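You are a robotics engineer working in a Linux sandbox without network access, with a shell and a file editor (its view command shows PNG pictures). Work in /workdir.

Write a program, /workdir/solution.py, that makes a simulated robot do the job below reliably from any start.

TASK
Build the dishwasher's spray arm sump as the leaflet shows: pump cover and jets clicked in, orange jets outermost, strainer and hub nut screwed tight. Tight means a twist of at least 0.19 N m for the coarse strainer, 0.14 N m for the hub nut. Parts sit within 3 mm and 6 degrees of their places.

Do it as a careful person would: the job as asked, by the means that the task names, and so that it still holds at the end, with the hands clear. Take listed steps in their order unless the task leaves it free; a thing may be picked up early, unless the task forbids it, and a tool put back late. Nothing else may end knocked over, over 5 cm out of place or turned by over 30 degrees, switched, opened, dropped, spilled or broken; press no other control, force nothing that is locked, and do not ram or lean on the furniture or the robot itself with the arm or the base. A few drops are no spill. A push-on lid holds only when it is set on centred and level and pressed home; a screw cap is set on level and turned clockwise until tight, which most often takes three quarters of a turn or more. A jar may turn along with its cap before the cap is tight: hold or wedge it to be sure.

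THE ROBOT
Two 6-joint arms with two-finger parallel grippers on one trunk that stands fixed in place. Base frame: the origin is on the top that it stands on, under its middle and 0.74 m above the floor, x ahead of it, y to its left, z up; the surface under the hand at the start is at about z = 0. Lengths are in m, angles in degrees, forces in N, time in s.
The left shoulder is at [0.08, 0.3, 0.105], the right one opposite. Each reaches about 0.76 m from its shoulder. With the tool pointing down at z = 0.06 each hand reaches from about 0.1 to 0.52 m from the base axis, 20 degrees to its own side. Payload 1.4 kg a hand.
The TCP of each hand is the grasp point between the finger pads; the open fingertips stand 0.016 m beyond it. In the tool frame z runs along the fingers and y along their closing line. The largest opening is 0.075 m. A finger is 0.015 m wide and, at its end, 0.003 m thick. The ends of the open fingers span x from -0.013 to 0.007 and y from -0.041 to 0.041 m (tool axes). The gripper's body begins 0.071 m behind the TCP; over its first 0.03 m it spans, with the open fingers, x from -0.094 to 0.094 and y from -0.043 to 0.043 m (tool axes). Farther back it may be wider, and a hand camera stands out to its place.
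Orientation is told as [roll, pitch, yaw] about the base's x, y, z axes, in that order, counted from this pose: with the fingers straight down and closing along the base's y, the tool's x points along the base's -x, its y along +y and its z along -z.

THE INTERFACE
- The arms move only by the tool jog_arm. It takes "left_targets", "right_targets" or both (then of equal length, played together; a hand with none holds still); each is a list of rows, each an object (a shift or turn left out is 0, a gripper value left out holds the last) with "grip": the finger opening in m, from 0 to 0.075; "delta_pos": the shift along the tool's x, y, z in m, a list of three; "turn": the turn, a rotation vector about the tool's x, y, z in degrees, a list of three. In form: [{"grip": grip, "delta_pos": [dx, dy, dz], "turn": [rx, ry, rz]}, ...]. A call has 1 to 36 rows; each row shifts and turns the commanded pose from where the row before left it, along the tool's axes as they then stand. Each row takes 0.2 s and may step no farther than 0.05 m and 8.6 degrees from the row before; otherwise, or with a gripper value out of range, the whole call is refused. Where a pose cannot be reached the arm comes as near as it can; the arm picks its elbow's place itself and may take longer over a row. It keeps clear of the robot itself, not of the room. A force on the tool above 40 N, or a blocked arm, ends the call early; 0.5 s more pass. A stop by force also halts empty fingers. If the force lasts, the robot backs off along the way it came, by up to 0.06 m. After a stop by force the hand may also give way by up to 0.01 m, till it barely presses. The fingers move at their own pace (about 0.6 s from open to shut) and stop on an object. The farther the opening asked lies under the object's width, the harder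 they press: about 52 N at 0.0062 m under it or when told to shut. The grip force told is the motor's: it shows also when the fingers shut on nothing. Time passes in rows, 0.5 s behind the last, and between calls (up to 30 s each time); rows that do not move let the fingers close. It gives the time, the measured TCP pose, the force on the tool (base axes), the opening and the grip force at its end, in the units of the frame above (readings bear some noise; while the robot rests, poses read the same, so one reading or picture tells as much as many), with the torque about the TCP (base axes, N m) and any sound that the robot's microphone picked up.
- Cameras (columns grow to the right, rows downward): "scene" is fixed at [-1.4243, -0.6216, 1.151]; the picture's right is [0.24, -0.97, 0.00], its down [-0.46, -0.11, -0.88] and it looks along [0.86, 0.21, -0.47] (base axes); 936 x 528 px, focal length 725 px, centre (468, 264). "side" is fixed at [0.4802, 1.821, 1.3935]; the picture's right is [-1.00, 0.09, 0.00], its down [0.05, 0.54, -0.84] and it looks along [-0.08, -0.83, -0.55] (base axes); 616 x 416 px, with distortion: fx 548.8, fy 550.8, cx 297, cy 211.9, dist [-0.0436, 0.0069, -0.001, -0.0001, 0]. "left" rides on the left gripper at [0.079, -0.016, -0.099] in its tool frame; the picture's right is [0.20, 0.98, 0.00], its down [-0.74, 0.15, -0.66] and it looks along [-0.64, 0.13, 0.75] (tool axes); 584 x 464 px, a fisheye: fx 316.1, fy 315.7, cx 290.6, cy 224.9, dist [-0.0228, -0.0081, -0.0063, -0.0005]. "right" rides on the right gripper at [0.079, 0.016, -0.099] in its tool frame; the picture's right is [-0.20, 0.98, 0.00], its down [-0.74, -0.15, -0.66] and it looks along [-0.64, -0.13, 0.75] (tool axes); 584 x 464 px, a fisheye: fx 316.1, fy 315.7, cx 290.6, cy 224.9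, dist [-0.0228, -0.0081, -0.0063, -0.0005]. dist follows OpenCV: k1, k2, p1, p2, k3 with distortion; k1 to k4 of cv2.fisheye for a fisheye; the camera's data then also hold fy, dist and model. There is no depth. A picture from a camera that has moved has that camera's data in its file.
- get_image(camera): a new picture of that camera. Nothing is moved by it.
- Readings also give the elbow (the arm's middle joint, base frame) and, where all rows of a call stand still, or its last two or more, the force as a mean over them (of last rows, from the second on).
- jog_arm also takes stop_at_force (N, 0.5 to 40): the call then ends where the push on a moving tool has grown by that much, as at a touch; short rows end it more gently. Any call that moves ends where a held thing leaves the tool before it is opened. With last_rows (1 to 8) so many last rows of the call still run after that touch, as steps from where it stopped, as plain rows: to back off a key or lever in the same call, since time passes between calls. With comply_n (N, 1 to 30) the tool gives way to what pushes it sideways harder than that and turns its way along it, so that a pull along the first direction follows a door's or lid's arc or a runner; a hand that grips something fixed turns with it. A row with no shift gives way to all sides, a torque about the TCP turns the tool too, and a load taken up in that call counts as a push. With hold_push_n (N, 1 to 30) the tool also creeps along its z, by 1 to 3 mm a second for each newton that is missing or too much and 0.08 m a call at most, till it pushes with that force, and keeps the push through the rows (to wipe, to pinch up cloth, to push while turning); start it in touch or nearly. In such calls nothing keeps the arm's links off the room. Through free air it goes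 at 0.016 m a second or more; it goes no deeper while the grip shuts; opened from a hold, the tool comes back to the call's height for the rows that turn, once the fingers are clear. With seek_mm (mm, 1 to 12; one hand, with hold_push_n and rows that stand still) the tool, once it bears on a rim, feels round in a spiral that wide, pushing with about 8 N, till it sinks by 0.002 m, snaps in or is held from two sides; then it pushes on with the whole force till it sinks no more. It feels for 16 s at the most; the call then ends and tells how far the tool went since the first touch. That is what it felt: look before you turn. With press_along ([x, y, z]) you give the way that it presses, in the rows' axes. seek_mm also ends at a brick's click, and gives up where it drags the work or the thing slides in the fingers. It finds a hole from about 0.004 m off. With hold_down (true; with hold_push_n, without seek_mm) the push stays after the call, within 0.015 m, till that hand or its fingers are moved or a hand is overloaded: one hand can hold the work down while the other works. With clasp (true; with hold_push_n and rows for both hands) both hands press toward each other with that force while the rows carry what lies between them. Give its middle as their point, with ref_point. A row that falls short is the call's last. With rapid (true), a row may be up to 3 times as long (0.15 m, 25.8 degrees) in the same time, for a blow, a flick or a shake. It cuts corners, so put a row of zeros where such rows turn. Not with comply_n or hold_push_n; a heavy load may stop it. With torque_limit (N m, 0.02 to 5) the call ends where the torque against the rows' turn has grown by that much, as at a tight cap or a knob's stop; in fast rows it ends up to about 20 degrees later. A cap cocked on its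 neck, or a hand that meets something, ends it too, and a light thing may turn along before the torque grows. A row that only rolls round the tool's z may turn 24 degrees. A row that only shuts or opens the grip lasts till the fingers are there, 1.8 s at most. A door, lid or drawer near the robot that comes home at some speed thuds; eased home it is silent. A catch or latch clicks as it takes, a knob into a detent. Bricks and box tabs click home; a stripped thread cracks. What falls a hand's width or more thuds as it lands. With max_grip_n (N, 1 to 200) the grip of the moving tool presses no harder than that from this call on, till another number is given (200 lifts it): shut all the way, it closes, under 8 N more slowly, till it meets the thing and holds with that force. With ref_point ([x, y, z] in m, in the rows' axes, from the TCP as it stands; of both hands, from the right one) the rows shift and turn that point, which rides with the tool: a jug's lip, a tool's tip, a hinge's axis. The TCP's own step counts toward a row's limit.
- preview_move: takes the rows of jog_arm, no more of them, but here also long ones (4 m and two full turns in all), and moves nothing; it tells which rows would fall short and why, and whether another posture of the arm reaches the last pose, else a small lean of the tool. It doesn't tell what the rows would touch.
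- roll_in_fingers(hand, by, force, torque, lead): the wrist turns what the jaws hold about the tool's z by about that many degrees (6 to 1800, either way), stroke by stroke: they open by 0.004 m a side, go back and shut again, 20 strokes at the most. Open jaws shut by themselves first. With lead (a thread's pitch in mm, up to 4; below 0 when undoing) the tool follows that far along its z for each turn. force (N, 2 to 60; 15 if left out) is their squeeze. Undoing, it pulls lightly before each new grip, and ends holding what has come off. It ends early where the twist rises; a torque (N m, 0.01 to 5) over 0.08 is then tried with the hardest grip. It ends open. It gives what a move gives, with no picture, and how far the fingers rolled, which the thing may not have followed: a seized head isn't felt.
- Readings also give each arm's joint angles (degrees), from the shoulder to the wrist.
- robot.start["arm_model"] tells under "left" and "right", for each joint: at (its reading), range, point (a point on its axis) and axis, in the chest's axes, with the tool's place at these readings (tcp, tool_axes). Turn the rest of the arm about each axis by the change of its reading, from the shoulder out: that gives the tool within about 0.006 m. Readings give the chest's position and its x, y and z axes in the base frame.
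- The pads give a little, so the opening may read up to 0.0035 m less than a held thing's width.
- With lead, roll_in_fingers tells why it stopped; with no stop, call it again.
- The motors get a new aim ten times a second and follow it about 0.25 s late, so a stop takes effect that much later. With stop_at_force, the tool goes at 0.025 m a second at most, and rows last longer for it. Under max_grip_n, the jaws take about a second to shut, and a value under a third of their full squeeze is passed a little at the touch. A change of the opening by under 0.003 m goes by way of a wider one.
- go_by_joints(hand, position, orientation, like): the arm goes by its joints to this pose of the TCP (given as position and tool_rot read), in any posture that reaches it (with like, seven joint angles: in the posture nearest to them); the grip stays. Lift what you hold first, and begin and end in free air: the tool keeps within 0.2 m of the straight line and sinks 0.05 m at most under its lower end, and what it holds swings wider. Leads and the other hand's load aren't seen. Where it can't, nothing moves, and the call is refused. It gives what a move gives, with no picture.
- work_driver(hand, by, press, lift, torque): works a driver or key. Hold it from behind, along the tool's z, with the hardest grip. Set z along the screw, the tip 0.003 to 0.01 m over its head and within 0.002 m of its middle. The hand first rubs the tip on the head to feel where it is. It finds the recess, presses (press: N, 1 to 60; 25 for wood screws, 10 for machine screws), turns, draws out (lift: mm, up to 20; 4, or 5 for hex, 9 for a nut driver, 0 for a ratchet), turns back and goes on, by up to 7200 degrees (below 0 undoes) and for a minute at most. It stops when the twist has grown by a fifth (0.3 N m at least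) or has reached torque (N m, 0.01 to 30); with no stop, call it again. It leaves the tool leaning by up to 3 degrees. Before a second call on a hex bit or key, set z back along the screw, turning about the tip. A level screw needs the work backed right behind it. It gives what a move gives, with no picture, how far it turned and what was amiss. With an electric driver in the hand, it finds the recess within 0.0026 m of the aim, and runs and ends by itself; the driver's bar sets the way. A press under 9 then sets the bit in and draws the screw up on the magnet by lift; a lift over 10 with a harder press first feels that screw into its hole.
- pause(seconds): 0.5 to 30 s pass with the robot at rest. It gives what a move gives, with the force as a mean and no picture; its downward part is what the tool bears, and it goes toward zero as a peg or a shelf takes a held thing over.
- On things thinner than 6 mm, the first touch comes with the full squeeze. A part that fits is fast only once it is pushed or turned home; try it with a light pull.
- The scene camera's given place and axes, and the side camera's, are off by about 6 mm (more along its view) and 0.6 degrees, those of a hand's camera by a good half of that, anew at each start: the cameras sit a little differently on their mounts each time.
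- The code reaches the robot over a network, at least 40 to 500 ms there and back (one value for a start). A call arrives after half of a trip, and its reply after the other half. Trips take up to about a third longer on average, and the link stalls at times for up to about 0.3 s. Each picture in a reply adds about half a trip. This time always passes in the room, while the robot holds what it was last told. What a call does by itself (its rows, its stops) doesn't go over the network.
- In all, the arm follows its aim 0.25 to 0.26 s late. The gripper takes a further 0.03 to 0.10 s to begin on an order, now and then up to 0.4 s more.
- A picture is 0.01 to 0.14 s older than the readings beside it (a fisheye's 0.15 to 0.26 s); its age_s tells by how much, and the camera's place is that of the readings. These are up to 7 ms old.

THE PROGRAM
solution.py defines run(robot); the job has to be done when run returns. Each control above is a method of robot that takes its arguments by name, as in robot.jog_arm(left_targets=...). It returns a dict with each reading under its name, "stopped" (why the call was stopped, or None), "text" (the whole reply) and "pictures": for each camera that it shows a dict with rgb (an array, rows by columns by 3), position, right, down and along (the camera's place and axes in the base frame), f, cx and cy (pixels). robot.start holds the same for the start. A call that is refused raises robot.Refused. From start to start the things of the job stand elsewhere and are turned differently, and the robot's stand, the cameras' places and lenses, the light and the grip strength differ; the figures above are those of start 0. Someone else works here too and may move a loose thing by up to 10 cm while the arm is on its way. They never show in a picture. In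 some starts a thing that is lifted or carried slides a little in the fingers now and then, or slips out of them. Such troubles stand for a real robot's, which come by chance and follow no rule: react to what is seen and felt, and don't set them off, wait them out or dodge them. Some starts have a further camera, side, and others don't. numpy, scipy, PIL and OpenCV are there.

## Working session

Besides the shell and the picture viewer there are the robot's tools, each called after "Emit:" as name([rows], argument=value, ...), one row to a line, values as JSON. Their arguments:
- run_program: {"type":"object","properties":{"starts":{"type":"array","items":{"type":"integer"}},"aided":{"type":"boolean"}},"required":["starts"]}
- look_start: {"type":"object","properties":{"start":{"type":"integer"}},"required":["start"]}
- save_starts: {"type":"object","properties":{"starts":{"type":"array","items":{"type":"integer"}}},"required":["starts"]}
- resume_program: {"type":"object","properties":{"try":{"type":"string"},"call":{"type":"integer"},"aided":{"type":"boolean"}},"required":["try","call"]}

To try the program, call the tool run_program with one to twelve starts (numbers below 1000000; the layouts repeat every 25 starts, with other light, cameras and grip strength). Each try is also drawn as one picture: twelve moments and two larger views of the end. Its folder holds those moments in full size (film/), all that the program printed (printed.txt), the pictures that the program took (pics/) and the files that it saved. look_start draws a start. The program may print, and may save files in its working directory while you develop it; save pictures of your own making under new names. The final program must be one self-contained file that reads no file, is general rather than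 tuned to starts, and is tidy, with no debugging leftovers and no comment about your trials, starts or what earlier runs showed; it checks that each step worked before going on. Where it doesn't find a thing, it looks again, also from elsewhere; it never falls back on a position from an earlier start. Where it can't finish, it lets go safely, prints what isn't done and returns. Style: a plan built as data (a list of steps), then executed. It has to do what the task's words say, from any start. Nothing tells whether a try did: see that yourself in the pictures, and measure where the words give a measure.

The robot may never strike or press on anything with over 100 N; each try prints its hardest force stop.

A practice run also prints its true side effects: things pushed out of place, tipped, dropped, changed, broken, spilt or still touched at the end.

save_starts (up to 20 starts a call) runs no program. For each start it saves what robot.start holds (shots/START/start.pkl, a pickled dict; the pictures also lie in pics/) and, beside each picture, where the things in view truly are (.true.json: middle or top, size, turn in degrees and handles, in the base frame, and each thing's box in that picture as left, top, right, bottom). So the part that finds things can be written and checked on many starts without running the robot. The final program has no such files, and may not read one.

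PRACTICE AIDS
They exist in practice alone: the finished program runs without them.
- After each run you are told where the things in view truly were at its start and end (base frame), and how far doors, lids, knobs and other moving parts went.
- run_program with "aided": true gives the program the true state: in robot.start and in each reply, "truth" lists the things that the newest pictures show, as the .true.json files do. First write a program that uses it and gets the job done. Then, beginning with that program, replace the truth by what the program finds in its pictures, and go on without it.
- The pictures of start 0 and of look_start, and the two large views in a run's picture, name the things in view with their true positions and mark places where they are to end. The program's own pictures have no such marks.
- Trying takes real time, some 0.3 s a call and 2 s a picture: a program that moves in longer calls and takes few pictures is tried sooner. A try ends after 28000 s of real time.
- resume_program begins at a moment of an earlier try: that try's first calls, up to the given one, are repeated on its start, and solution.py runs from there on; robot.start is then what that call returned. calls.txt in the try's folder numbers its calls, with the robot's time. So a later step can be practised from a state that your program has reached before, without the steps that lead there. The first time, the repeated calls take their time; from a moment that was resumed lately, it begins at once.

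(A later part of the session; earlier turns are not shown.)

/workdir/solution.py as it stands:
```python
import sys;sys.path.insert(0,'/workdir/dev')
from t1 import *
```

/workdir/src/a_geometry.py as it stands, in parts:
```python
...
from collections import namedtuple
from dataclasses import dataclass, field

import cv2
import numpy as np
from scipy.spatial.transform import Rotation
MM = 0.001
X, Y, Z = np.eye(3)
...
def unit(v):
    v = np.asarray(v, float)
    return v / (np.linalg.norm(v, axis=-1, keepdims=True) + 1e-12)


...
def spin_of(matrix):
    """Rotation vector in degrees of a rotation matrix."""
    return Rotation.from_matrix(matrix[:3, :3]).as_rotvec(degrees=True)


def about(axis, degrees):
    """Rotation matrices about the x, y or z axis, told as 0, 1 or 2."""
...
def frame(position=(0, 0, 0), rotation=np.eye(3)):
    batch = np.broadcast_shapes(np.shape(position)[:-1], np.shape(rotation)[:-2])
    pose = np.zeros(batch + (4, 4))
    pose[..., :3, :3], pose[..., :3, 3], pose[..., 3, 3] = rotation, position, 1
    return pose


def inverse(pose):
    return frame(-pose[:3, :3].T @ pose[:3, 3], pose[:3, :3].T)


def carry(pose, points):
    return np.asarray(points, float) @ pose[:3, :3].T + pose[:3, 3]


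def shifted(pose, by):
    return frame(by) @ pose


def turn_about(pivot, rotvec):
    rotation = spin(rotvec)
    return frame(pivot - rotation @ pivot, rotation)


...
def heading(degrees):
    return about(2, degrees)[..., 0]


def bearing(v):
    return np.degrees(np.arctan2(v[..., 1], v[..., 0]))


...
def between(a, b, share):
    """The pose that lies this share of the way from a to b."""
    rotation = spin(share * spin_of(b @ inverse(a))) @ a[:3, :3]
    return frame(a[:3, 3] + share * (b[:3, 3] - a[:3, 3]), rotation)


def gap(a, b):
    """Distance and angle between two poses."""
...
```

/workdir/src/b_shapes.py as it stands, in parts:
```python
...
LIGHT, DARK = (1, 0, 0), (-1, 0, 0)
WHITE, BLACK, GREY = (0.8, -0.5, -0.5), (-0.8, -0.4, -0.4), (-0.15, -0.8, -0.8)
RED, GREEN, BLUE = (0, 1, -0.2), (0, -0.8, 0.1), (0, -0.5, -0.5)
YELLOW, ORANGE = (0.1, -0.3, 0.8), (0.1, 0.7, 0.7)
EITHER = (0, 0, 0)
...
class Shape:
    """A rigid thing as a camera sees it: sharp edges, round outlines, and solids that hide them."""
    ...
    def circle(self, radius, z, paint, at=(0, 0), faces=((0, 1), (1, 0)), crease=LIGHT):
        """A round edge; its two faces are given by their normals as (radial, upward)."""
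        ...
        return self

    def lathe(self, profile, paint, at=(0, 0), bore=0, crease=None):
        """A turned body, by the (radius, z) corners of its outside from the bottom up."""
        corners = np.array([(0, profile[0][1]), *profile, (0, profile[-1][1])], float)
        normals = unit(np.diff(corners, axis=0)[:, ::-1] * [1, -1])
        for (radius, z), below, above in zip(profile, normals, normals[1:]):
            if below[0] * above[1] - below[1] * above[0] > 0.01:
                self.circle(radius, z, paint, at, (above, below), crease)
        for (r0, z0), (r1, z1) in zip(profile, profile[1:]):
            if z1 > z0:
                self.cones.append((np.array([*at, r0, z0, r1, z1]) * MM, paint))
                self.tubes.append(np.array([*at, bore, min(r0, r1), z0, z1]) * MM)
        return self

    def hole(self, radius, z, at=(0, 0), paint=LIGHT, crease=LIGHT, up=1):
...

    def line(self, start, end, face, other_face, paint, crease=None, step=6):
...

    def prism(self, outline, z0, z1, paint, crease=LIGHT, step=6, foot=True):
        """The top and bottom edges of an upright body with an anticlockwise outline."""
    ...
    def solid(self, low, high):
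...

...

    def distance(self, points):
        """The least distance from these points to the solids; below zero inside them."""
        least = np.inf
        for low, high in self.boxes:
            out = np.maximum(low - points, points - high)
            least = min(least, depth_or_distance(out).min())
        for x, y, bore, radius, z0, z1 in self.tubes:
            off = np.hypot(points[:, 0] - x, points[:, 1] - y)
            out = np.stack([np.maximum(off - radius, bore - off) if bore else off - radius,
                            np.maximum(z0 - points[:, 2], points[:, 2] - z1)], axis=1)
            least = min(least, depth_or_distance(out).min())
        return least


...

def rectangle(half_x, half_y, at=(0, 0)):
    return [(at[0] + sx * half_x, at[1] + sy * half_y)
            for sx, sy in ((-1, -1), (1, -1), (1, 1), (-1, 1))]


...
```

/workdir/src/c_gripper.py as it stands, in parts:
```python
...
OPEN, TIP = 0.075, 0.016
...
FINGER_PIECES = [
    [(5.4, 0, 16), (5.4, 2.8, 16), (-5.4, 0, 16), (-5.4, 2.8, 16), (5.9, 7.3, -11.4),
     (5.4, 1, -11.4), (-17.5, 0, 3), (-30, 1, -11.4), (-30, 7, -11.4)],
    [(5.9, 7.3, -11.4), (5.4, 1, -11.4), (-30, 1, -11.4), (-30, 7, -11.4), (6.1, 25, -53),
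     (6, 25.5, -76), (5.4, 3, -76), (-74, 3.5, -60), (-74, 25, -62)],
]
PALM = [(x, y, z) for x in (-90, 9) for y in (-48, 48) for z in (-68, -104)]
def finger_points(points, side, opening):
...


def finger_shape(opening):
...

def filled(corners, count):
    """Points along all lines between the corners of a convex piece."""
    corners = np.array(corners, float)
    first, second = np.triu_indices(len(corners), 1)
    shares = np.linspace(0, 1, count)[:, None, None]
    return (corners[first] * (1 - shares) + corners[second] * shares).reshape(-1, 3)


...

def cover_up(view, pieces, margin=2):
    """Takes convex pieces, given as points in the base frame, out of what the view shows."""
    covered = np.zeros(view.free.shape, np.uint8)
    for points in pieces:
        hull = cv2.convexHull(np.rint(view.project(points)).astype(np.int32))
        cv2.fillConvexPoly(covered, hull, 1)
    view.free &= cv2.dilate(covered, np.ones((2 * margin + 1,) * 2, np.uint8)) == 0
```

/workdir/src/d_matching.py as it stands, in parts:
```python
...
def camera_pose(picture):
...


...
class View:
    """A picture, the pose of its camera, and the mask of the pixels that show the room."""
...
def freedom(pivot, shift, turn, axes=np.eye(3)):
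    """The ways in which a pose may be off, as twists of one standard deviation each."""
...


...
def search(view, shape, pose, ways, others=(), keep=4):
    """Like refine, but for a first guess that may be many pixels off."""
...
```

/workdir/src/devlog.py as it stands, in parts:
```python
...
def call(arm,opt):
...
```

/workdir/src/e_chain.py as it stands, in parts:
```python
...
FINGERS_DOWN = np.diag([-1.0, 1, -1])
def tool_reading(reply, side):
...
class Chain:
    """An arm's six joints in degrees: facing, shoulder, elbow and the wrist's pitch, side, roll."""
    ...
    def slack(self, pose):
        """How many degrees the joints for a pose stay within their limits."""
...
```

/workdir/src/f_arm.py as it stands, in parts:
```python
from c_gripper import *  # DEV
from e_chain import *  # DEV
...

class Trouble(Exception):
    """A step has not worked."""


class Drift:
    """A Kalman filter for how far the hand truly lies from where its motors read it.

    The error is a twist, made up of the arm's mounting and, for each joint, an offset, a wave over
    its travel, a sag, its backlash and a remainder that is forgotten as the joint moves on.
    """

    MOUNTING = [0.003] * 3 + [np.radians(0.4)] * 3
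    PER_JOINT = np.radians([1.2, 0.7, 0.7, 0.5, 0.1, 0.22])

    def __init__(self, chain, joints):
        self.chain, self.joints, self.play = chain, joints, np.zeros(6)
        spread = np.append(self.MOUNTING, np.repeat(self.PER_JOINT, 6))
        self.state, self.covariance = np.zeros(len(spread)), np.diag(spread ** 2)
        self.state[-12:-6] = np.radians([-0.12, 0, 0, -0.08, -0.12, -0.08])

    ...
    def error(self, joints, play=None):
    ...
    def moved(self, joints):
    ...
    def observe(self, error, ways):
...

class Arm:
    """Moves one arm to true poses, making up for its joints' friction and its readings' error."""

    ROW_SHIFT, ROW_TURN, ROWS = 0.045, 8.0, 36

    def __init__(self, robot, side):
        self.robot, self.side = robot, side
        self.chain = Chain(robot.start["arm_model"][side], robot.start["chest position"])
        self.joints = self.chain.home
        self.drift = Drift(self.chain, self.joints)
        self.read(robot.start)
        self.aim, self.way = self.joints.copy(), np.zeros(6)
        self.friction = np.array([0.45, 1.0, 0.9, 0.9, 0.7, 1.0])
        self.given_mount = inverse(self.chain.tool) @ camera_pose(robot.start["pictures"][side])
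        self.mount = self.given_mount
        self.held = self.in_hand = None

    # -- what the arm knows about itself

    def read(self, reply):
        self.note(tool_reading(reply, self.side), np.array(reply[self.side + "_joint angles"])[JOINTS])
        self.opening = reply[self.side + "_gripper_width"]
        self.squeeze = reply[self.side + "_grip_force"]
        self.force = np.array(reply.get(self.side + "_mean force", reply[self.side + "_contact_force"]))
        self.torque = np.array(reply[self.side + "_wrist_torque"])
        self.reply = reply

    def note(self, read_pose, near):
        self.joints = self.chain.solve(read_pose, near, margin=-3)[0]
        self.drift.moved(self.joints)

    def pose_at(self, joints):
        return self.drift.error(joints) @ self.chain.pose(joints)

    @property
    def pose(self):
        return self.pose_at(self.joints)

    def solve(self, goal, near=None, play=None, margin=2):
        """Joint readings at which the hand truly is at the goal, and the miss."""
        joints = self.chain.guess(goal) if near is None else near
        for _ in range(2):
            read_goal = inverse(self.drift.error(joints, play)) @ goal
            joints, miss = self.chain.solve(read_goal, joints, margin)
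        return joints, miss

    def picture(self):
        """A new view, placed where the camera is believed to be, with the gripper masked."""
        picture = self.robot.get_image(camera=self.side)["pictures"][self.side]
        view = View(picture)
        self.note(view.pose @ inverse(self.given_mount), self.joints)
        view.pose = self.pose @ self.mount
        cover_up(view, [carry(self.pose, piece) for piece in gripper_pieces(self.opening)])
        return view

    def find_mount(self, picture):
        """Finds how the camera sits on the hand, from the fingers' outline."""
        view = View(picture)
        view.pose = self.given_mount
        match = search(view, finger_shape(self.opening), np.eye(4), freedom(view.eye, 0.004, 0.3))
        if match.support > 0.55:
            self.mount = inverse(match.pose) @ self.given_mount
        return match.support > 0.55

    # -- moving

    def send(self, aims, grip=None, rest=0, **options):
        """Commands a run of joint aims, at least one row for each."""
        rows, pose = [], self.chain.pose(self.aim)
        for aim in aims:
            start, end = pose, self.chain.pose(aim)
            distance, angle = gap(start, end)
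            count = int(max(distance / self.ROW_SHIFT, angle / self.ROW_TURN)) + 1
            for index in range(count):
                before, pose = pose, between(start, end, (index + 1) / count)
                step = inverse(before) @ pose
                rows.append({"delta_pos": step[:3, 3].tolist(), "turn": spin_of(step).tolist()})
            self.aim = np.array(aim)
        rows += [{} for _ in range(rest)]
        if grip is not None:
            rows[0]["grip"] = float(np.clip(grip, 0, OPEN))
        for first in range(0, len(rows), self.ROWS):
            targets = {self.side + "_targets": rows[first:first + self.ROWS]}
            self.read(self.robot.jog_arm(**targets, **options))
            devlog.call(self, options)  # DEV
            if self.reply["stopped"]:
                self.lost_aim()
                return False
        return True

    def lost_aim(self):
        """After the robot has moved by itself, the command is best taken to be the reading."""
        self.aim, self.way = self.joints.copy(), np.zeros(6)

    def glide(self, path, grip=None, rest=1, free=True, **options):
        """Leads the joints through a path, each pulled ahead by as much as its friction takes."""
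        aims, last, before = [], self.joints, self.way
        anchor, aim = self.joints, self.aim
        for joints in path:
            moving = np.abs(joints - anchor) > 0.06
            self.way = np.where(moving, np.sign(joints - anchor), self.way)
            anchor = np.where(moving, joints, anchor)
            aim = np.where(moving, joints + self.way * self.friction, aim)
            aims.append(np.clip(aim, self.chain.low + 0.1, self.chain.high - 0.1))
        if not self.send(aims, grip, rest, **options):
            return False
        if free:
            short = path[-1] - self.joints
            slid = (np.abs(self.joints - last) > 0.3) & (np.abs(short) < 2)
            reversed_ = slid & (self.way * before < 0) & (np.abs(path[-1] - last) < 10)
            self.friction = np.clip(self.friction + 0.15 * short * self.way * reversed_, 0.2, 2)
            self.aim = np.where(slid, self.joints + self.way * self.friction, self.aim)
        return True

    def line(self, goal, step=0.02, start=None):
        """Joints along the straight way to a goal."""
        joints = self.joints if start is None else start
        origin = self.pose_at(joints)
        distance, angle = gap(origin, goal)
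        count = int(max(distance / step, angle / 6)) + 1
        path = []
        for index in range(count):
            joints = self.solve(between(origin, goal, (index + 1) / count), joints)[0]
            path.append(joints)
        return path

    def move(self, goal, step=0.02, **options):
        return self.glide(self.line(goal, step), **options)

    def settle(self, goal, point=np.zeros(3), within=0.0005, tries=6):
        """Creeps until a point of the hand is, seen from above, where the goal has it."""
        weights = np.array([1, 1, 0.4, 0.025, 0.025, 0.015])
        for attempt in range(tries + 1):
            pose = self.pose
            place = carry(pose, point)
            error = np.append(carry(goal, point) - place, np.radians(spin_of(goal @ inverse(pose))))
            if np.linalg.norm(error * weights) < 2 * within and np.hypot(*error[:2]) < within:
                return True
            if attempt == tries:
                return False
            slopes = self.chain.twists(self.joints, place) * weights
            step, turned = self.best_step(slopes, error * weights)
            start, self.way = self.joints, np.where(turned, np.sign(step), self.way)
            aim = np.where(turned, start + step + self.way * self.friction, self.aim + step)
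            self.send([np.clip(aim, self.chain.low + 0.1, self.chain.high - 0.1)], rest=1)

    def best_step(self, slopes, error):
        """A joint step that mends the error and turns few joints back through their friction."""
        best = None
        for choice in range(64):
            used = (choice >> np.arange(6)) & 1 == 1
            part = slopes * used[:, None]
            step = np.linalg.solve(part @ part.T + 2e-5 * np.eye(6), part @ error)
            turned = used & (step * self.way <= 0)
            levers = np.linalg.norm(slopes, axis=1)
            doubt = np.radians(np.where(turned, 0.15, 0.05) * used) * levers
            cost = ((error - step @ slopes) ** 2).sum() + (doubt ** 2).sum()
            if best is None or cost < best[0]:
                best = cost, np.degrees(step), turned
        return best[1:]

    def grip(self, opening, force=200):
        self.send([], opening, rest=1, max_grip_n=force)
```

```bash
cd /workdir; python - <<'E'
p='/workdir/src/b_shapes.py';s=open(p).read()
a=s.index("    def distance(self, points):");b=s.index("def rectangle(")
s=s[:a]+'''    def tube(self, radius, z0, z1, at=(0, 0), bore=0):
        self.tubes.append(np.array([*at, bore, radius, z0, z1]) * MM)
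        return self

    def pieces(self):
        """The corners of each solid."""
        ring = heading(np.arange(16) * 22.5)
        return ([np.array(list(product(*box.T))) for box in self.boxes]
                + [np.vstack([ring * radius + [x, y, z] for z in heights])
                   for x, y, _, radius, *heights in self.tubes])


'''+s[b:]
s=s.replace('''                self.tubes.append(np.array([*at, bore, min(r0, r1), z0, z1]) * MM)
''','''                self.tube(min(r0, r1), z0, z1, at, bore)
''')
open(p,'w').write(s)
p='/workdir/src/a_geometry.py';s=open(p).read()
s=s.replace("from dataclasses import dataclass, field\n","from dataclasses import dataclass, field\nfrom functools import lru_cache\nfrom itertools import combinations, product\n")
s=s.replace('''    return np.asarray(points, float) @ pose[:3, :3].T + pose[:3, 3]
''','''    if pose.ndim == 3:
        return np.asarray(points, float) @ pose[:, :3, :3].transpose(0, 2, 1) + pose[:, None, :3, 3]
    return np.asarray(points, float) @ pose[:3, :3].T + pose[:3, 3]
''')
open(p,'w').write(s)
p='/workdir/src/c_gripper.py';s=open(p).read()
a=s.index("def filled(");b=s.index("def cover_up(")
s=s[:a]+'''def filled(corners, step):
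    """Points, about a step apart, along all lines between the corners of a convex piece."""
    points = np.vstack([np.linspace(a, b, int(np.linalg.norm(b - a) / step) + 2)
                        for a, b in combinations(np.array(corners, float), 2)])
    return points[np.unique(np.rint(points / step), axis=0, return_index=True)[1]]


@lru_cache(None)
def gripper_pieces(opening_mm):
    """Points on the convex pieces of the gripper that its camera sees."""
    pieces = [(finger_points(piece, side, opening_mm * MM), step)
              for side in (-1, 1) for piece, step in zip(FINGER_PIECES, (4, 14))] + [(PALM, 20)]
    return [np.vstack([corners, filled(corners, step)]) * MM for corners, step in pieces]


@lru_cache(None)
def hand_points(side, opening_mm):
    """Points all over a hand, with its wrist, its camera and the camera's bar."""
    camera = np.array([87, 17 if side == "right" else -17, -109])
    box = camera + 17 * unit(list(product((-1, 0, 1), repeat=3)))
    bar = np.linspace((-44, 0, -102), camera + 7 * Z, 14)
    wrist = [heading(angle) * 32 + (-44, 0, z) for angle in range(0, 360, 45) for z in (-125, -160, -195)]
    return np.vstack([*gripper_pieces(opening_mm), np.vstack([box, bar, wrist]) * MM])


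'''+s[b:]
open(p,'w').write(s)
E
cat > src/g_parts.py <<'E'
from b_shapes import *  # DEV


# ---------------------------------------------------------------- the sump and its parts

# The sump's frame has its origin on the table under the tub's middle, y along the board.
BOARD, RIM, FLOOR = 18, 75, 22
BOARD_LOW, BOARD_HIGH = (-207.8, -364.3), (91.2, 403.7)
PUMP, VALVE_SEAT, WELL, POST = (5.3, -68.3), (-39.7, -3.1), (-9.7, 74.3), (32.4, 0.1)
SHOULDER, STUD = 110.5, 144
HOLDERS = [(x, y) for x in (-165.9, -107.9) for y in (-195.3, -243.3, -291.3, -339.3)]


def tub_shape():
    shape = Shape().solid((-80, -125, BOARD), (80, 125, FLOOR)).solid((-88, -75, BOARD), (-80, 75, 26))
    outer, inner = rectangle(79.7, 124.9), rectangle(76.7, 121.9)
    for index, side in enumerate((-Y, X, Y, -X)):
        ends, trim = (index, (index + 1) % 4), 6 * np.cross(Z, side)
        for corners, z, faces, paint, crease in (
                (outer, RIM, (Z, side), GREY, LIGHT), (inner, RIM, (Z, -side), LIGHT, LIGHT),
                (outer, BOARD, (side, -Z), GREY, None)):
            start, end = (np.append(corners[i], z) for i in ends)
            shape.line(start + trim, end - trim, *faces, paint, crease)
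        wall = np.array([(*outer[ends[0]], BOARD), (*inner[ends[1]], RIM)])
        shape.solid(wall.min(0), wall.max(0))
    for at, z, radius, bore in ((PUMP, 36.1, 23.8, 20.3), (VALVE_SEAT, 43.1, 11.1, 6),
                                (WELL, 51.2, 33.25, 29.95)):
        shape.circle(radius, z, LIGHT, at).hole(bore, z, at).tube(radius, FLOOR, z, at, bore)
    shape.circle(1.7, 39.8, LIGHT, PUMP)
    return shape.lathe([(16, FLOOR), (16, SHOULDER), (8, SHOULDER), (8, STUD)], EITHER, POST, crease=LIGHT)


def board_shape():
    middle, half = np.add(BOARD_HIGH, BOARD_LOW) / 2, np.subtract(BOARD_HIGH, BOARD_LOW) / 2
    shape = Shape().prism(rectangle(*half, middle), 0, BOARD, EITHER, step=8, foot=False)
    for at in HOLDERS:
        shape.tube(10, BOARD, 26 if at == HOLDERS[3] else 30, at)
    return shape.solid((*BOARD_LOW, -10), (*BOARD_HIGH, BOARD))


# Each part's frame has its origin under its middle and z upward, as the part is to sit.

def valve_shape():
    return Shape().lathe([(3, 0), (5, 4), (5, 14.2), (9.65, 14.2), (9.65, 26.2), (8.2, 28.6)], RED)


def impeller_shape():
    shape = Shape().lathe([(17.25, 0), (17.25, 3.1)], GREEN).tube(11, 3, 10)
    return shape.lathe([(7.4, 12), (7.4, 24)], GREEN).hole(3, 24).hole(3, 0, up=-1)


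def cover_shape():
    shape = Shape().lathe([(27.8, 0), (27.8, 23), (26.4, 27.6)], WHITE, crease=LIGHT)
    return shape.hole(24.5, 0, up=-1)


def screen_shape():
    shape = Shape().prism(rectangle(119, 74), 0, 2, GREY, None, foot=False)
    shape.hole(30.4, 2, (-73.6, -10.2), GREY, GREY).hole(18, 2, (0, 31.4), GREY, GREY)
    shape.prism(rectangle(21, 4.2, (10, -31.3)), 2, 24, DARK, step=3, foot=False)
    for low, high in (((-119, -74), (-104, 74)), ((-104, -74), (-43, -41)), ((-104, 20), (-43, 74)),
                      ((-43, -74), (-18, 74)), ((-18, -74), (18, 13)), ((-18, 50), (18, 74)),
                      ((18, -74), (119, 74))):
        shape.solid((*low, 0), (*high, 2))
    return shape.solid((-11, -35.5, 2), (31, -27.1, 24))


def filter_shape():
    shape = Shape().lathe([(28.05, 0), (28.05, 62.2)], YELLOW, bore=25, crease=LIGHT)
    return shape.hole(24.95, 62.2).hole(24.95, 0, up=-1)


def strainer_shape():
    shape = Shape().lathe([(22.5, 0), (22.5, 39.7), (27.7, 39.7), (27.7, 43.3)], BLACK)
    shape.prism(rectangle(20.4, 5.6), 43.3, 60.3, BLACK, EITHER, step=2, foot=False)
    return shape.solid((-20.4, -5.6, 43.3), (20.4, 5.6, 60.3))


def washer_shape():
    shape = Shape().lathe([(16.1, 0), (16.1, 3.7)], WHITE, bore=8.9, crease=LIGHT)
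    return shape.hole(8.9, 3.7, paint=WHITE).hole(8.9, 0, paint=WHITE, up=-1)


def spray_arm_shape():
    half = [(150, 9.3), (144, 14.4), (4, 22.1), (-4, 22.1), (-144, 14.4), (-150, 9.3)]
    shape = Shape().prism(half + [(-x, -y) for x, y in half], 0, 16.2, WHITE, step=5).hole(8.9, 16.2)
    for side in (-1, 1):
        for x in JET_HOLES:
            shape.hole(5.4, 16.2, (side * x, 0))
        for near in range(0, 150, 25):
            width, ends = 21 - near / 19, sorted([side * near, side * (near + 25)])
            shape.solid((ends[0], -width, 0), (ends[1], width, 16.2))
    return shape


def nut_shape():
    return Shape().lathe([(16.1, 0), (16.1, 18.4), (14.1, 21.8)], BLACK).hole(8.5, 0, up=-1)


def jet_shape(paint):
    return Shape().lathe([(5, 0), (5, 8), (7.7, 8), (7.7, 18.4), (5.8, 22)], paint)


JET_HOLES = (52, 92, 132)
E
cat > src/h_room.py <<'E'
from c_gripper import *  # DEV


# ---------------------------------------------------------------- keeping clear

class Room:
    """A height map of all that stands on the table. What is clear here is clear straight up, too."""

    CORNER, SIZE = np.array([-0.15, -0.85]), (1400, 900)
    MARGINS = np.array([0, 2, 4, 6, 9, 13, 20])

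    def __init__(self, solids):
        top = np.zeros(self.SIZE, np.uint8)
        pieces = [carry(pose, piece) for shape, pose in solids for piece in shape.pieces()]
        for piece in sorted(pieces, key=lambda points: points[:, 2].max()):
            hull = cv2.convexHull(np.rint((piece[:, :2] - self.CORNER) / MM).astype(np.int32))
            cv2.fillConvexPoly(top, hull, int(np.clip(round(piece[:, 2].max() / MM), 0, 255)))
        self.levels = []
        for margin in range(self.MARGINS[-1] + 1):
            if margin in self.MARGINS:
                self.levels.append(top.ravel())
            top = cv2.dilate(top, cv2.getStructuringElement(margin % 2, (3, 3)))

    def cells(self, points):
        cell = np.clip(np.rint((points[..., :2] - self.CORNER) / MM), 0, np.flip(self.SIZE) - 1)
        return (cell[..., 1] * self.SIZE[1] + cell[..., 0]).astype(int)

    def height(self, points):
        return self.levels[0][self.cells(points)] * MM

    def clearance(self, poses, points):
        """For each pose, how many mm its points keep clear sideways, and half of that downward."""
        points = carry(poses, points)
        cells, heights = self.cells(points), np.minimum(points[..., 2] / MM, 254)
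        kept, left = np.full(len(poses), -1), np.arange(len(poses))
        for margin, level in zip(self.MARGINS, self.levels):
            left = left[(heights[left] >= level[cells[left]] + margin / 2).all(1)]
            kept[left] = margin
        return kept
E
python - <<'E'
p='/workdir/src/f_arm.py';s=open(p).read()
s=s.replace("MOUNTING = [0.003] * 3 + [np.radians(0.4)] * 3","MOUNTING = [0.008, 0.012, 0.003, *np.radians([0.4, 0.4, 1.5])]")
s=s.replace("from c_gripper import *  # DEV","from h_room import *  # DEV")
a=s.index("class Arm:")
s=s[:a]+'''class Arm:
    """Moves one arm to true poses, making up for its joints' friction and its readings' error."""

    ROW_SHIFT, ROW_TURN, ROWS = 0.048, 8.4, 36

    def __init__(self, robot, side):
        self.robot, self.side = robot, side
        self.chain = Chain(robot.start["arm_model"][side], robot.start["chest position"])
        self.drift = Drift(self.chain, self.chain.home)
        self.read(robot.start)
        self.lost_aim()
        self.friction = np.array([0.45, 1.0, 0.9, 0.9, 0.7, 1.0])
        self.given_mount = inverse(self.chain.pose(self.joints)) @ camera_pose(robot.start["pictures"][side])
        self.mount = self.given_mount

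    # -- what the arm knows about itself

    def read(self, reply):
        self.note(tool_reading(reply, self.side))
        self.opening = reply[self.side + "_gripper_width"]
        self.force = np.array(reply.get(self.side + "_mean force", reply[self.side + "_contact_force"]))
        self.torque = np.array(reply[self.side + "_wrist_torque"])
        self.reply = reply

    def note(self, read_pose):
        self.joints = self.chain.solve(read_pose)
        self.drift.moved(self.joints)
        self.reckon()

    def reckon(self):
        self.pose = self.drift.error(self.joints) @ self.chain.pose(self.joints)

    def correct(self, true_pose, ways):
        self.drift.observe(true_pose @ inverse(self.chain.pose(self.joints)), ways)
        self.reckon()

    def solve(self, goal):
        """The joint readings at which the hand truly is at the goal."""
        joints = self.chain.solve(goal)
        for _ in range(3):
            joints = self.chain.solve(inverse(self.drift.error(joints)) @ goal)
        return joints

    def points(self, opening=None):
        return hand_points(self.side, round((self.opening if opening is None else opening) / MM))

    def picture(self):
        """A new view in the tool's frame, with the gripper masked."""
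        view = View(self.robot.get_image(camera=self.side)["pictures"][self.side])
        self.note(view.pose @ inverse(self.given_mount))
        view.pose = self.mount
        cover_up(view, gripper_pieces(round(self.opening / MM)))
        return view

    def find_mount(self, picture):
        """Finds how the camera sits on the hand, from the fingers' outline."""
        view = View(picture)
        view.pose = self.given_mount
        match = search(view, finger_shape(self.opening), np.eye(4), freedom(view.eye, 0.004, 0.3))
        if match.support > 0.55:
            self.mount = inverse(match.pose) @ self.given_mount
        return match.support > 0.55

    # -- moving

    def send(self, aims, grip=None, rest=0, **options):
        """Commands a run of joint aims, at least one row for each. Tells if nothing stopped it."""
        rows, pose = [], self.chain.pose(self.aim)
        for aim in aims:
            start, end = pose, self.chain.pose(aim)
            distance, angle = gap(start, end)
            count = int(max(distance / self.ROW_SHIFT, angle / self.ROW_TURN)) + 1
            for index in range(count):
                before, pose = pose, between(start, end, (index + 1) / count)
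                step = inverse(before) @ pose
                rows.append({"delta_pos": step[:3, 3].tolist(), "turn": spin_of(step).tolist()})
            self.aim = aim
        rows += [{} for _ in range(rest)]
        if grip is not None:
            rows[0]["grip"] = float(np.clip(grip, 0, OPEN))
        for first in range(0, len(rows), self.ROWS):
            targets = {self.side + "_targets": rows[first:first + self.ROWS]}
            self.read(self.robot.jog_arm(**targets, **options))
            devlog.call(self, options)  # DEV
            if self.reply["stopped"]:
                self.lost_aim()
                return False
        return True

    def lost_aim(self):
        """After the robot has moved by itself, the command is best taken to be the reading."""
        self.aim, self.way = self.joints.copy(), np.zeros(6)

    def follow(self, poses, grip=None, rest=1, free=True, **options):
        """Leads the hand through poses, each joint pulled ahead by as much as its friction takes."""
        aims, last, before = [], self.joints, self.way
        anchor, aim = self.joints, self.aim
        for pose in poses:
            joints = np.clip(self.solve(pose), self.chain.low + 1.5, self.chain.high - 1.5)
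            moving = np.abs(joints - anchor) > 0.06
            self.way = np.where(moving, np.sign(joints - anchor), self.way)
            anchor = np.where(moving, joints, anchor)
            aim = np.where(moving, joints + self.way * self.friction, aim)
            aims.append(aim)
        if not self.send(aims, grip, rest, **options):
            return False
        if free:
            short = joints - self.joints
            slid = (np.abs(self.joints - last) > 0.3) & (np.abs(short) < 2.5)
            turned = slid & (self.way * before < 0) & (np.abs(joints - last) < 10)
            self.friction = np.clip(self.friction + 0.15 * short * self.way * turned, 0.2, 1.5)
            self.aim = np.where(slid, self.joints + self.way * self.friction, self.aim)
        return True

    def move(self, goal, step=0.02, **options):
        return self.follow(straight(self.pose, goal, step), **options)

    def grip(self, opening, force=200):
        self.send([], opening, rest=1, max_grip_n=force)

    def ladder(self, pose):
        """Poses a centimetre apart straight above this one, leaning outward where they must."""
        tip, across = carry(pose, Z * TIP), heading(self.chain.solve(pose)[0] + 90)
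        leaning = np.array([turn_about(tip, -across * lean) @ pose for lean in range(0, 70, 2)])
        rungs, wanted = [pose], min(SLACK, self.chain.slack(pose))
        for rise in np.arange(0.01, 0.3 - tip[2], 0.01):
            leaning = leaning[np.argmax(self.chain.slack(shifted(leaning, Z * rise)) >= wanted):]
            if self.chain.slack(shifted(leaning[0], Z * rise)) < wanted:
                break
            rungs.append(shifted(leaning[0], Z * rise))
        return np.array(rungs)

    def sweep(self, start, end, step, turn):
        """The poses after the start when all joints go evenly to the end."""
        first, last = self.chain.solve(start), self.chain.solve(end)
        poses = self.chain.pose(np.linspace(first, last, 9))
        distance, angle = np.max([gap(*pair) for pair in zip(poses, poses[1:])], axis=0) * 8
        return self.chain.pose(np.linspace(first, last, int(max(distance / step, angle / turn)) + 2)[1:])

    def route(self, goal, room, points):
        """The lowest way up, across and down to the goal that keeps the points clear, or None."""
        ladders = [self.ladder(self.pose), self.ladder(goal)]
        tips = [carry(ladder, Z[None] * TIP)[:, 0, 2] for ladder in ladders]
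        for wanted, height in product((20, 13, 6), np.arange(0, 0.31, 0.01)):
            up, down = (ladder[:np.searchsorted(tip, height) + 1] for ladder, tip in zip(ladders, tips))
            if room.clearance(np.array([up[-1], down[-1]]), points).min() < wanted:
                continue
            if room.clearance(self.sweep(up[-1], down[-1], 0.012, 3), points).min() >= wanted:
                return [*up[:0:-3][::-1], *self.sweep(up[-1], down[-1], 0.04, 7), *down[:-1:3][::-1]]
        return None


def straight(start, goal, step):
    distance, angle = gap(start, goal)
    count = int(max(distance / step, angle / 6)) + 1
    return [between(start, goal, (index + 1) / count) for index in range(count)]
'''
s=s.replace('''class Trouble(Exception):''','''SLACK = 5


class Trouble(Exception):''')
open(p,'w').write(s)
E
cat > dev/t2.py <<'E'
import sys;sys.path.insert(0,'/workdir/src')
from f_arm import *
from g_parts import *
from devlog import say
def robot_solids(arms):
    s=Shape().tube(60,0,400)
    for a in arms: s.tube(57,0,145,a.chain.base[:2]/MM)
    return s
def vantages(arm,target,room,distance):
    ray=arm.mount[:3,:3]@unit([0,-.3,1]);facing=bearing(target-arm.chain.base)
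    tilt,yaw,lean=np.array(list(product(range(-10,41,10),range(-105,106,15),range(-30,31,10)))).T
    R=about(2,facing)@about(1,-tilt)@about(2,yaw)@FINGERS_DOWN@about(1,-lean)
    poses=frame(target-R@(arm.mount[:3,3]+distance*ray),R)
    ok=arm.chain.slack(poses)>SLACK
    poses=poses[ok];poses=poses[room.clearance(poses,arm.points())>=13]
    steep=np.degrees(np.arccos(-(poses[:,:3,:3]@ray)[:,2]))
    return poses,steep
if __name__=='__main__':
    from fit import *
    class Rb: start=pickle.load(open('/workdir/shots/9/start.pkl','rb'))
    a=Arm(Rb,'right');room=Room([(robot_solids([a]),np.eye(4)),(Shape().solid((120,-850,0),(750,550,150)).solid((540,-850,0),(750,550,400)),np.eye(4))])
    print(len(a.points()))
    for t in product((.2,.3,.43),(-.55,-.35,-.12)):
      for d in(.28,.35):
        P,st=vantages(a,np.array([*t,.02]),room,d)
        if len(P): i=st.argmin();print(t,d,len(P),st[i].round(),a.chain.solve(P[i]),P[i][:3,3]*1000)
E
dev/py t2.py
```

```text
430
(0.2, -0.55) 0.28 2 60.0 [-100.2  -16.   105.9   87.9   35.9  101. ] [  83.3 -524.5  125.9]
(0.2, -0.55) 0.35 68 17.0 [-79.  -24.6  90.   95.9  16.1 -87.8] [ 186.9 -487.9  239.6]
(0.2, -0.12) 0.28 2 38.0 [ 81.5 -19.6 100.   95.2 -19.2  -3.7] [ 134.4 -155.1  161.2]
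(0.3, -0.55) 0.35 124 15.0 [-75.5  -9.9  84.3  93.   29.1 -75.5] [ 237.1 -512.7  236.6]
(0.3, -0.35) 0.35 2 34.0 [   4.2  -48.3  103.3   96.    -7.9 -103.9] [ 215.9 -269.1  216.5]
(0.3, -0.12) 0.35 85 17.0 [ 20.1 -22.2  88.7  94.4  15.7 -89.1] [ 240.2 -141.3  239.6]
(0.43, -0.55) 0.35 137 15.0 [-54.7   8.5  66.5  87.9  26.9 -85. ] [ 360.7 -526.7  236.6]
(0.43, -0.35) 0.35 136 15.0 [-34.1  -5.4  80.5  90.6  28.4 -78.7] [ 357.5 -359.9  236.6]
(0.43, -0.12) 0.35 139 15.0 [  2.9   1.6  73.9  88.5  27.5 -82.4] [ 375.2 -168.4  236.6]
```

```bash
cd /workdir; cat > dev/t3.py <<'E'
from t2 import *
def run(robot):
    arms={s:Arm(robot,s) for s in('left','right')}
    for s,sg,facings in(('right',1,(-80,-58,-36,-14,8,30)),('left',-1,(0,-25))):
        a=arms[s];say(s,a.find_mount(robot.start['pictures'][s]))
        lad=a.ladder(a.pose);path=list(lad[3::3]);last=path[-1]
        for f in facings:
            G=a.chain.pose(np.array([f,-5,78,90,sg*25,-sg*85.]))
            a.follow(path+list(a.sweep(last,G,.04,7)));path=[];last=G
            v=a.picture();v.pose=a.pose@a.mount;devlog.view(v,s,tool=a.pose,opening=a.opening,mount=a.mount,joints=a.joints)
E
echo "import sys;sys.path.insert(0,'/workdir/dev')
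from t3 import *" > solution.py
```

```text
(no output)
```

Emit:
run_program(starts=[4,8,13,18])

```text
start 4: the program crashed; ended at 7 s after 1 calls; force stops 0; side effects: none; picture: runs/008_start4/film.png
truly, at the start (base frame, m): pump impeller middle [0.207, -0.422, 0.02], turned 83.0 degrees; check valve middle [0.323, -0.5, 0.035], turned -90.0 degrees; steel screen middle [0.373, 0.195, 0.039], turned 0.0 degrees; fine filter middle [0.481, -0.36, 0.049], turned -90.0 degrees; thrust washer middle [0.263, -0.498, 0.028], turned -90.0 degrees; new spray arm middle [0.239, -0.124, 0.026], turned 57.0 degrees; pump cover middle [0.391, -0.345, 0.032], turned -90.0 degrees; coarse strainer middle [0.497, -0.6, 0.027], turned -175.0 degrees; hub nut middle [0.444, -0.439, 0.029], turned -137.0 degrees; drive jet middle [0.265, -0.403, 0.033], turned -90.0 degrees; wash jet middle [0.323, -0.355, 0.033], turned -90.0 degrees; wash jet middle [0.323, -0.451, 0.033], turned -90.0 degrees; wash jet middle [0.265, -0.355, 0.033], turned -90.0 degrees; wash jet middle [0.265, -0.451, 0.033], turned -90.0 degrees; drive jet middle [0.323, -0.403, 0.033], turned -90.0 degrees; steel brush cup middle [0.253, -0.61, 0.043], turned 0.0 degrees
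truly, at the end (base frame, m): pump impeller middle [0.207, -0.422, 0.02], turned 83.0 degrees; check valve middle [0.323, -0.5, 0.035], turned -90.0 degrees; steel screen middle [0.373, 0.195, 0.039], turned 0.0 degrees; fine filter middle [0.481, -0.36, 0.049], turned -90.0 degrees; thrust washer middle [0.263, -0.498, 0.028], turned -90.0 degrees; new spray arm middle [0.239, -0.124, 0.026], turned 57.0 degrees; pump cover middle [0.391, -0.345, 0.032], turned -90.0 degrees; coarse strainer middle [0.497, -0.6, 0.027], turned -175.0 degrees; hub nut middle [0.444, -0.439, 0.029], turned -137.0 degrees; drive jet middle [0.265, -0.403, 0.033], turned -90.0 degrees; wash jet middle [0.323, -0.355, 0.033], turned -90.0 degrees; wash jet middle [0.323, -0.451, 0.033], turned -90.0 degrees; wash jet middle [0.265, -0.355, 0.033], turned -90.0 degrees; wash jet middle [0.265, -0.451, 0.033], turned -90.0 degrees; drive jet middle [0.323, -0.403, 0.033], turned -90.0 degrees; dish towel middle [0.511, 0.316, 0.023], its own corners [[0.38, 0.371, 0.003], [0.47, 0.332, 0.001], [0.645, 0.288, 0.002], [0.508, 0.222, 0.0]], 22% lying open
Traceback (most recent call last):
  File "/workdir/dev/t3.py", line 9, in run
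    a.follow(path+list(a.sweep(last,G,.04,7)));path=[];last=G
    ~~~~~~~~^^^^^^^^^^^^^^^^^^^^^^^^^^^^^^^^^^
  File "/workdir/src/f_arm.py", line 169, in follow
    if not self.send(aims, grip, rest, **options):
           ~~~~~~~~~^^^^^^^^^^^^^^^^^^^^^^^^^^^^^
  File "/workdir/src/f_arm.py", line 148, in send
    devlog.call(self, options)  # DEV
    ~~~~~~~~~~~^^^^^^^^^^^^^^^
  File "/workdir/src/devlog.py", line 17, in call
    say('    c%d'%N[0],arm.side[0],'t%.0f'%r['time'],arm.pose[:3,3]*1000,'w%.1f'%(arm.opening*1000),'g%.0f'%arm.squeeze,'F',arm.force,'Tz %.2f'%arm.torque[2],'lag',arm.aim-arm.joints,opt or '',' | '.join(extra)[:300])
                                                                                                            ^^^^^^^^^^^
AttributeError: 'Arm' object has no attribute 'squeeze'

start 8: the program crashed; ended at 7 s after 1 calls; force stops 0; side effects: none; picture: runs/008_start8/film.png
truly, at the start (base frame, m): pump impeller middle [0.482, -0.562, 0.012], turned 46.0 degrees; check valve middle [0.323, -0.5, 0.035], turned -90.0 degrees; steel screen middle [0.373, 0.195, 0.039], turned 0.0 degrees; fine filter middle [0.481, -0.36, 0.049], turned -90.0 degrees; thrust washer middle [0.263, -0.498, 0.028], turned -90.0 degrees; new spray arm middle [0.186, -0.142, 0.019], turned 104.0 degrees; pump cover middle [0.403, -0.38, 0.032], turned -98.0 degrees; coarse strainer middle [0.383, -0.513, 0.049], turned -21.0 degrees; hub nut middle [0.201, -0.412, 0.011], turned 59.0 degrees; drive jet middle [0.265, -0.403, 0.033], turned -90.0 degrees; wash jet middle [0.323, -0.355, 0.033], turned -90.0 degrees; wash jet middle [0.323, -0.451, 0.033], turned -90.0 degrees; wash jet middle [0.265, -0.355, 0.033], turned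 -90.0 degrees; wash jet middle [0.265, -0.451, 0.033], turned -90.0 degrees; drive jet middle [0.323, -0.403, 0.033], turned -90.0 degrees; steel brush cup middle [0.253, -0.61, 0.043], turned 0.0 degrees
truly, at the end (base frame, m): pump impeller middle [0.482, -0.562, 0.012], turned 46.0 degrees; check valve middle [0.323, -0.5, 0.035], turned -90.0 degrees; steel screen middle [0.373, 0.195, 0.039], turned 0.0 degrees; fine filter middle [0.481, -0.36, 0.049], turned -90.0 degrees; thrust washer middle [0.263, -0.498, 0.028], turned -90.0 degrees; new spray arm middle [0.186, -0.142, 0.019], turned 104.0 degrees; pump cover middle [0.403, -0.38, 0.032], turned -98.0 degrees; coarse strainer middle [0.383, -0.513, 0.049], turned -21.0 degrees; hub nut middle [0.201, -0.412, 0.011], turned 59.0 degrees; drive jet middle [0.265, -0.403, 0.033], turned -90.0 degrees; wash jet middle [0.323, -0.355, 0.033], turned -90.0 degrees; wash jet middle [0.323, -0.451, 0.033], turned -90.0 degrees; wash jet middle [0.265, -0.355, 0.033], turned -90.0 degrees; wash jet middle [0.265, -0.451, 0.033], turned -90.0 degrees; drive jet middle [0.323, -0.403, 0.033], turned -90.0 degrees; dish towel middle [0.511, 0.317, 0.023], its own corners [[0.38, 0.371, 0.004], [0.47, 0.332, 0.001], [0.645, 0.288, 0.002], [0.508, 0.222, 0.0]], 22% lying open
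Traceback (most recent call last):
  File "/workdir/dev/t3.py", line 9, in run
    a.follow(path+list(a.sweep(last,G,.04,7)));path=[];last=G
    ~~~~~~~~^^^^^^^^^^^^^^^^^^^^^^^^^^^^^^^^^^
  File "/workdir/src/f_arm.py", line 169, in follow
    if not self.send(aims, grip, rest, **options):
           ~~~~~~~~~^^^^^^^^^^^^^^^^^^^^^^^^^^^^^
  File "/workdir/src/f_arm.py", line 148, in send
    devlog.call(self, options)  # DEV
    ~~~~~~~~~~~^^^^^^^^^^^^^^^
  File "/workdir/src/devlog.py", line 17, in call
    say('    c%d'%N[0],arm.side[0],'t%.0f'%r['time'],arm.pose[:3,3]*1000,'w%.1f'%(arm.opening*1000),'g%.0f'%arm.squeeze,'F',arm.force,'Tz %.2f'%arm.torque[2],'lag',arm.aim-arm.joints,opt or '',' | '.join(extra)[:300])
                                                                                                            ^^^^^^^^^^^
AttributeError: 'Arm' object has no attribute 'squeeze'

start 13: the program crashed; ended at 7 s after 1 calls; force stops 0; side effects: none; picture: runs/008_start13/film.png
truly, at the start (base frame, m): pump impeller middle [0.38, -0.454, 0.03], turned 39.0 degrees; check valve middle [0.323, -0.5, 0.035], turned -90.0 degrees; steel screen middle [0.373, 0.195, 0.039], turned 0.0 degrees; fine filter middle [0.481, -0.36, 0.049], turned -90.0 degrees; thrust washer middle [0.263, -0.498, 0.028], turned -90.0 degrees; new spray arm middle [0.191, -0.181, 0.008], turned -88.0 degrees; pump cover middle [0.391, -0.345, 0.032], turned -90.0 degrees; coarse strainer middle [0.441, -0.604, 0.026], turned -148.0 degrees; hub nut middle [0.36, -0.554, 0.016], turned 174.0 degrees; drive jet middle [0.265, -0.403, 0.033], turned -90.0 degrees; wash jet middle [0.323, -0.355, 0.033], turned -90.0 degrees; wash jet middle [0.323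, -0.451, 0.033], turned -90.0 degrees; wash jet middle [0.265, -0.355, 0.033], turned -90.0 degrees; wash jet middle [0.265, -0.451, 0.033], turned -90.0 degrees; drive jet middle [0.323, -0.403, 0.033], turned -90.0 degrees; steel brush cup middle [0.253, -0.61, 0.043], turned 0.0 degrees
truly, at the end (base frame, m): pump impeller middle [0.38, -0.454, 0.03], turned 39.0 degrees; check valve middle [0.323, -0.5, 0.035], turned -90.0 degrees; steel screen middle [0.373, 0.195, 0.039], turned 0.0 degrees; fine filter middle [0.481, -0.36, 0.049], turned -90.0 degrees; thrust washer middle [0.263, -0.498, 0.028], turned -90.0 degrees; new spray arm middle [0.191, -0.181, 0.008], turned -88.0 degrees; pump cover middle [0.391, -0.345, 0.032], turned -90.0 degrees; coarse strainer middle [0.441, -0.604, 0.026], turned -148.0 degrees; hub nut middle [0.36, -0.554, 0.016], turned 174.0 degrees; drive jet middle [0.265, -0.403, 0.033], turned -90.0 degrees; wash jet middle [0.323, -0.355, 0.033], turned -90.0 degrees; wash jet middle [0.323, -0.451, 0.033], turned -90.0 degrees; wash jet middle [0.265, -0.355, 0.033], turned -90.0 degrees; wash jet middle [0.265, -0.451, 0.033], turned -90.0 degrees; drive jet middle [0.323, -0.403, 0.033], turned -90.0 degrees; dish towel middle [0.511, 0.316, 0.022], its own corners [[0.38, 0.371, 0.003], [0.47, 0.332, 0.001], [0.645, 0.288, 0.002], [0.508, 0.222, 0.0]], 22% lying open
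Traceback (most recent call last):
  File "/workdir/dev/t3.py", line 9, in run
    a.follow(path+list(a.sweep(last,G,.04,7)));path=[];last=G
    ~~~~~~~~^^^^^^^^^^^^^^^^^^^^^^^^^^^^^^^^^^
  File "/workdir/src/f_arm.py", line 169, in follow
    if not self.send(aims, grip, rest, **options):
           ~~~~~~~~~^^^^^^^^^^^^^^^^^^^^^^^^^^^^^
  File "/workdir/src/f_arm.py", line 148, in send
    devlog.call(self, options)  # DEV
    ~~~~~~~~~~~^^^^^^^^^^^^^^^
  File "/workdir/src/devlog.py", line 17, in call
    say('    c%d'%N[0],arm.side[0],'t%.0f'%r['time'],arm.pose[:3,3]*1000,'w%.1f'%(arm.opening*1000),'g%.0f'%arm.squeeze,'F',arm.force,'Tz %.2f'%arm.torque[2],'lag',arm.aim-arm.joints,opt or '',' | '.join(extra)[:300])
                                                                                                            ^^^^^^^^^^^
AttributeError: 'Arm' object has no attribute 'squeeze'

start 18: the program crashed; ended at 7 s after 1 calls; force stops 0; side effects: none; picture: runs/008_start18/film.png
truly, at the start (base frame, m): pump impeller middle [0.183, -0.508, 0.012], turned 16.0 degrees; check valve middle [0.323, -0.5, 0.035], turned -90.0 degrees; steel screen middle [0.373, 0.195, 0.039], turned 0.0 degrees; fine filter middle [0.481, -0.36, 0.049], turned -90.0 degrees; thrust washer middle [0.263, -0.498, 0.028], turned -90.0 degrees; new spray arm middle [0.196, -0.05, 0.023], turned 136.0 degrees; pump cover middle [0.487, -0.558, 0.014], turned -54.0 degrees; coarse strainer middle [0.478, -0.46, 0.049], turned -90.0 degrees; hub nut middle [0.152, -0.297, 0.011], turned -94.0 degrees; drive jet middle [0.265, -0.403, 0.033], turned -90.0 degrees; wash jet middle [0.323, -0.355, 0.033], turned -90.0 degrees; wash jet middle [0.323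, -0.451, 0.033], turned -90.0 degrees; wash jet middle [0.265, -0.355, 0.033], turned -90.0 degrees; wash jet middle [0.265, -0.451, 0.033], turned -90.0 degrees; drive jet middle [0.323, -0.403, 0.033], turned -90.0 degrees; steel brush cup middle [0.253, -0.61, 0.043], turned 0.0 degrees
truly, at the end (base frame, m): pump impeller middle [0.183, -0.508, 0.012], turned 16.0 degrees; check valve middle [0.323, -0.5, 0.035], turned -90.0 degrees; steel screen middle [0.373, 0.195, 0.039], turned 0.0 degrees; fine filter middle [0.481, -0.36, 0.049], turned -90.0 degrees; thrust washer middle [0.263, -0.498, 0.028], turned -90.0 degrees; new spray arm middle [0.196, -0.05, 0.023], turned 136.0 degrees; pump cover middle [0.487, -0.558, 0.014], turned -54.0 degrees; coarse strainer middle [0.478, -0.46, 0.049], turned -90.0 degrees; hub nut middle [0.152, -0.297, 0.011], turned -94.0 degrees; drive jet middle [0.265, -0.403, 0.033], turned -90.0 degrees; wash jet middle [0.323, -0.355, 0.033], turned -90.0 degrees; wash jet middle [0.323, -0.451, 0.033], turned -90.0 degrees; wash jet middle [0.265, -0.355, 0.033], turned -90.0 degrees; wash jet middle [0.265, -0.451, 0.033], turned -90.0 degrees; drive jet middle [0.323, -0.403, 0.033], turned -90.0 degrees; dish towel middle [0.511, 0.316, 0.022], its own corners [[0.38, 0.371, 0.003], [0.47, 0.332, 0.001], [0.645, 0.288, 0.002], [0.508, 0.222, 0.0]], 22% lying open
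Traceback (most recent call last):
  File "/workdir/dev/t3.py", line 9, in run
    a.follow(path+list(a.sweep(last,G,.04,7)));path=[];last=G
    ~~~~~~~~^^^^^^^^^^^^^^^^^^^^^^^^^^^^^^^^^^
  File "/workdir/src/f_arm.py", line 169, in follow
    if not self.send(aims, grip, rest, **options):
           ~~~~~~~~~^^^^^^^^^^^^^^^^^^^^^^^^^^^^^
  File "/workdir/src/f_arm.py", line 148, in send
    devlog.call(self, options)  # DEV
    ~~~~~~~~~~~^^^^^^^^^^^^^^^
  File "/workdir/src/devlog.py", line 17, in call
    say('    c%d'%N[0],arm.side[0],'t%.0f'%r['time'],arm.pose[:3,3]*1000,'w%.1f'%(arm.opening*1000),'g%.0f'%arm.squeeze,'F',arm.force,'Tz %.2f'%arm.torque[2],'lag',arm.aim-arm.joints,opt or '',' | '.join(extra)[:300])
                                                                                                            ^^^^^^^^^^^
AttributeError: 'Arm' object has no attribute 'squeeze'
```

```bash
cd /workdir; ls -l --time-style=full-iso runs/*/dev.txt runs/*/film.png| tail -12; cat runs/008*/dev.txt | cut -c1-200
```

```text
-rw-r--r-- 1 agent agent 1497881 1970-01-01 00:00:00.000000000 +0000 runs/005_start9/film.png
-rw-r--r-- 1 agent agent 1309035 1970-01-01 00:00:00.000000000 +0000 runs/006_start2/film.png
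-rw-r--r-- 1 agent agent   20974 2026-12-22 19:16:36.566036447 +0000 runs/007_start1/dev.txt
-rw-r--r-- 1 agent agent 1561670 1970-01-01 00:00:00.000000000 +0000 runs/007_start1/film.png
-rw-r--r-- 1 agent agent      11 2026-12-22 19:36:19.065464632 +0000 runs/008_start13/dev.txt
-rw-r--r-- 1 agent agent 1035562 1970-01-01 00:00:00.000000000 +0000 runs/008_start13/film.png
-rw-r--r-- 1 agent agent      11 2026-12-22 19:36:18.566001215 +0000 runs/008_start18/dev.txt
-rw-r--r-- 1 agent agent 1062611 1970-01-01 00:00:00.000000000 +0000 runs/008_start18/film.png
-rw-r--r-- 1 agent agent      11 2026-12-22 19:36:18.796781860 +0000 runs/008_start4/dev.txt
-rw-r--r-- 1 agent agent 1087418 1970-01-01 00:00:00.000000000 +0000 runs/008_start4/film.png
-rw-r--r-- 1 agent agent      11 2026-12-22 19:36:18.981616262 +0000 runs/008_start8/dev.txt
-rw-r--r-- 1 agent agent 1121421 1970-01-01 00:00:00.000000000 +0000 runs/008_start8/film.png
right True
right True
right True
right True
```

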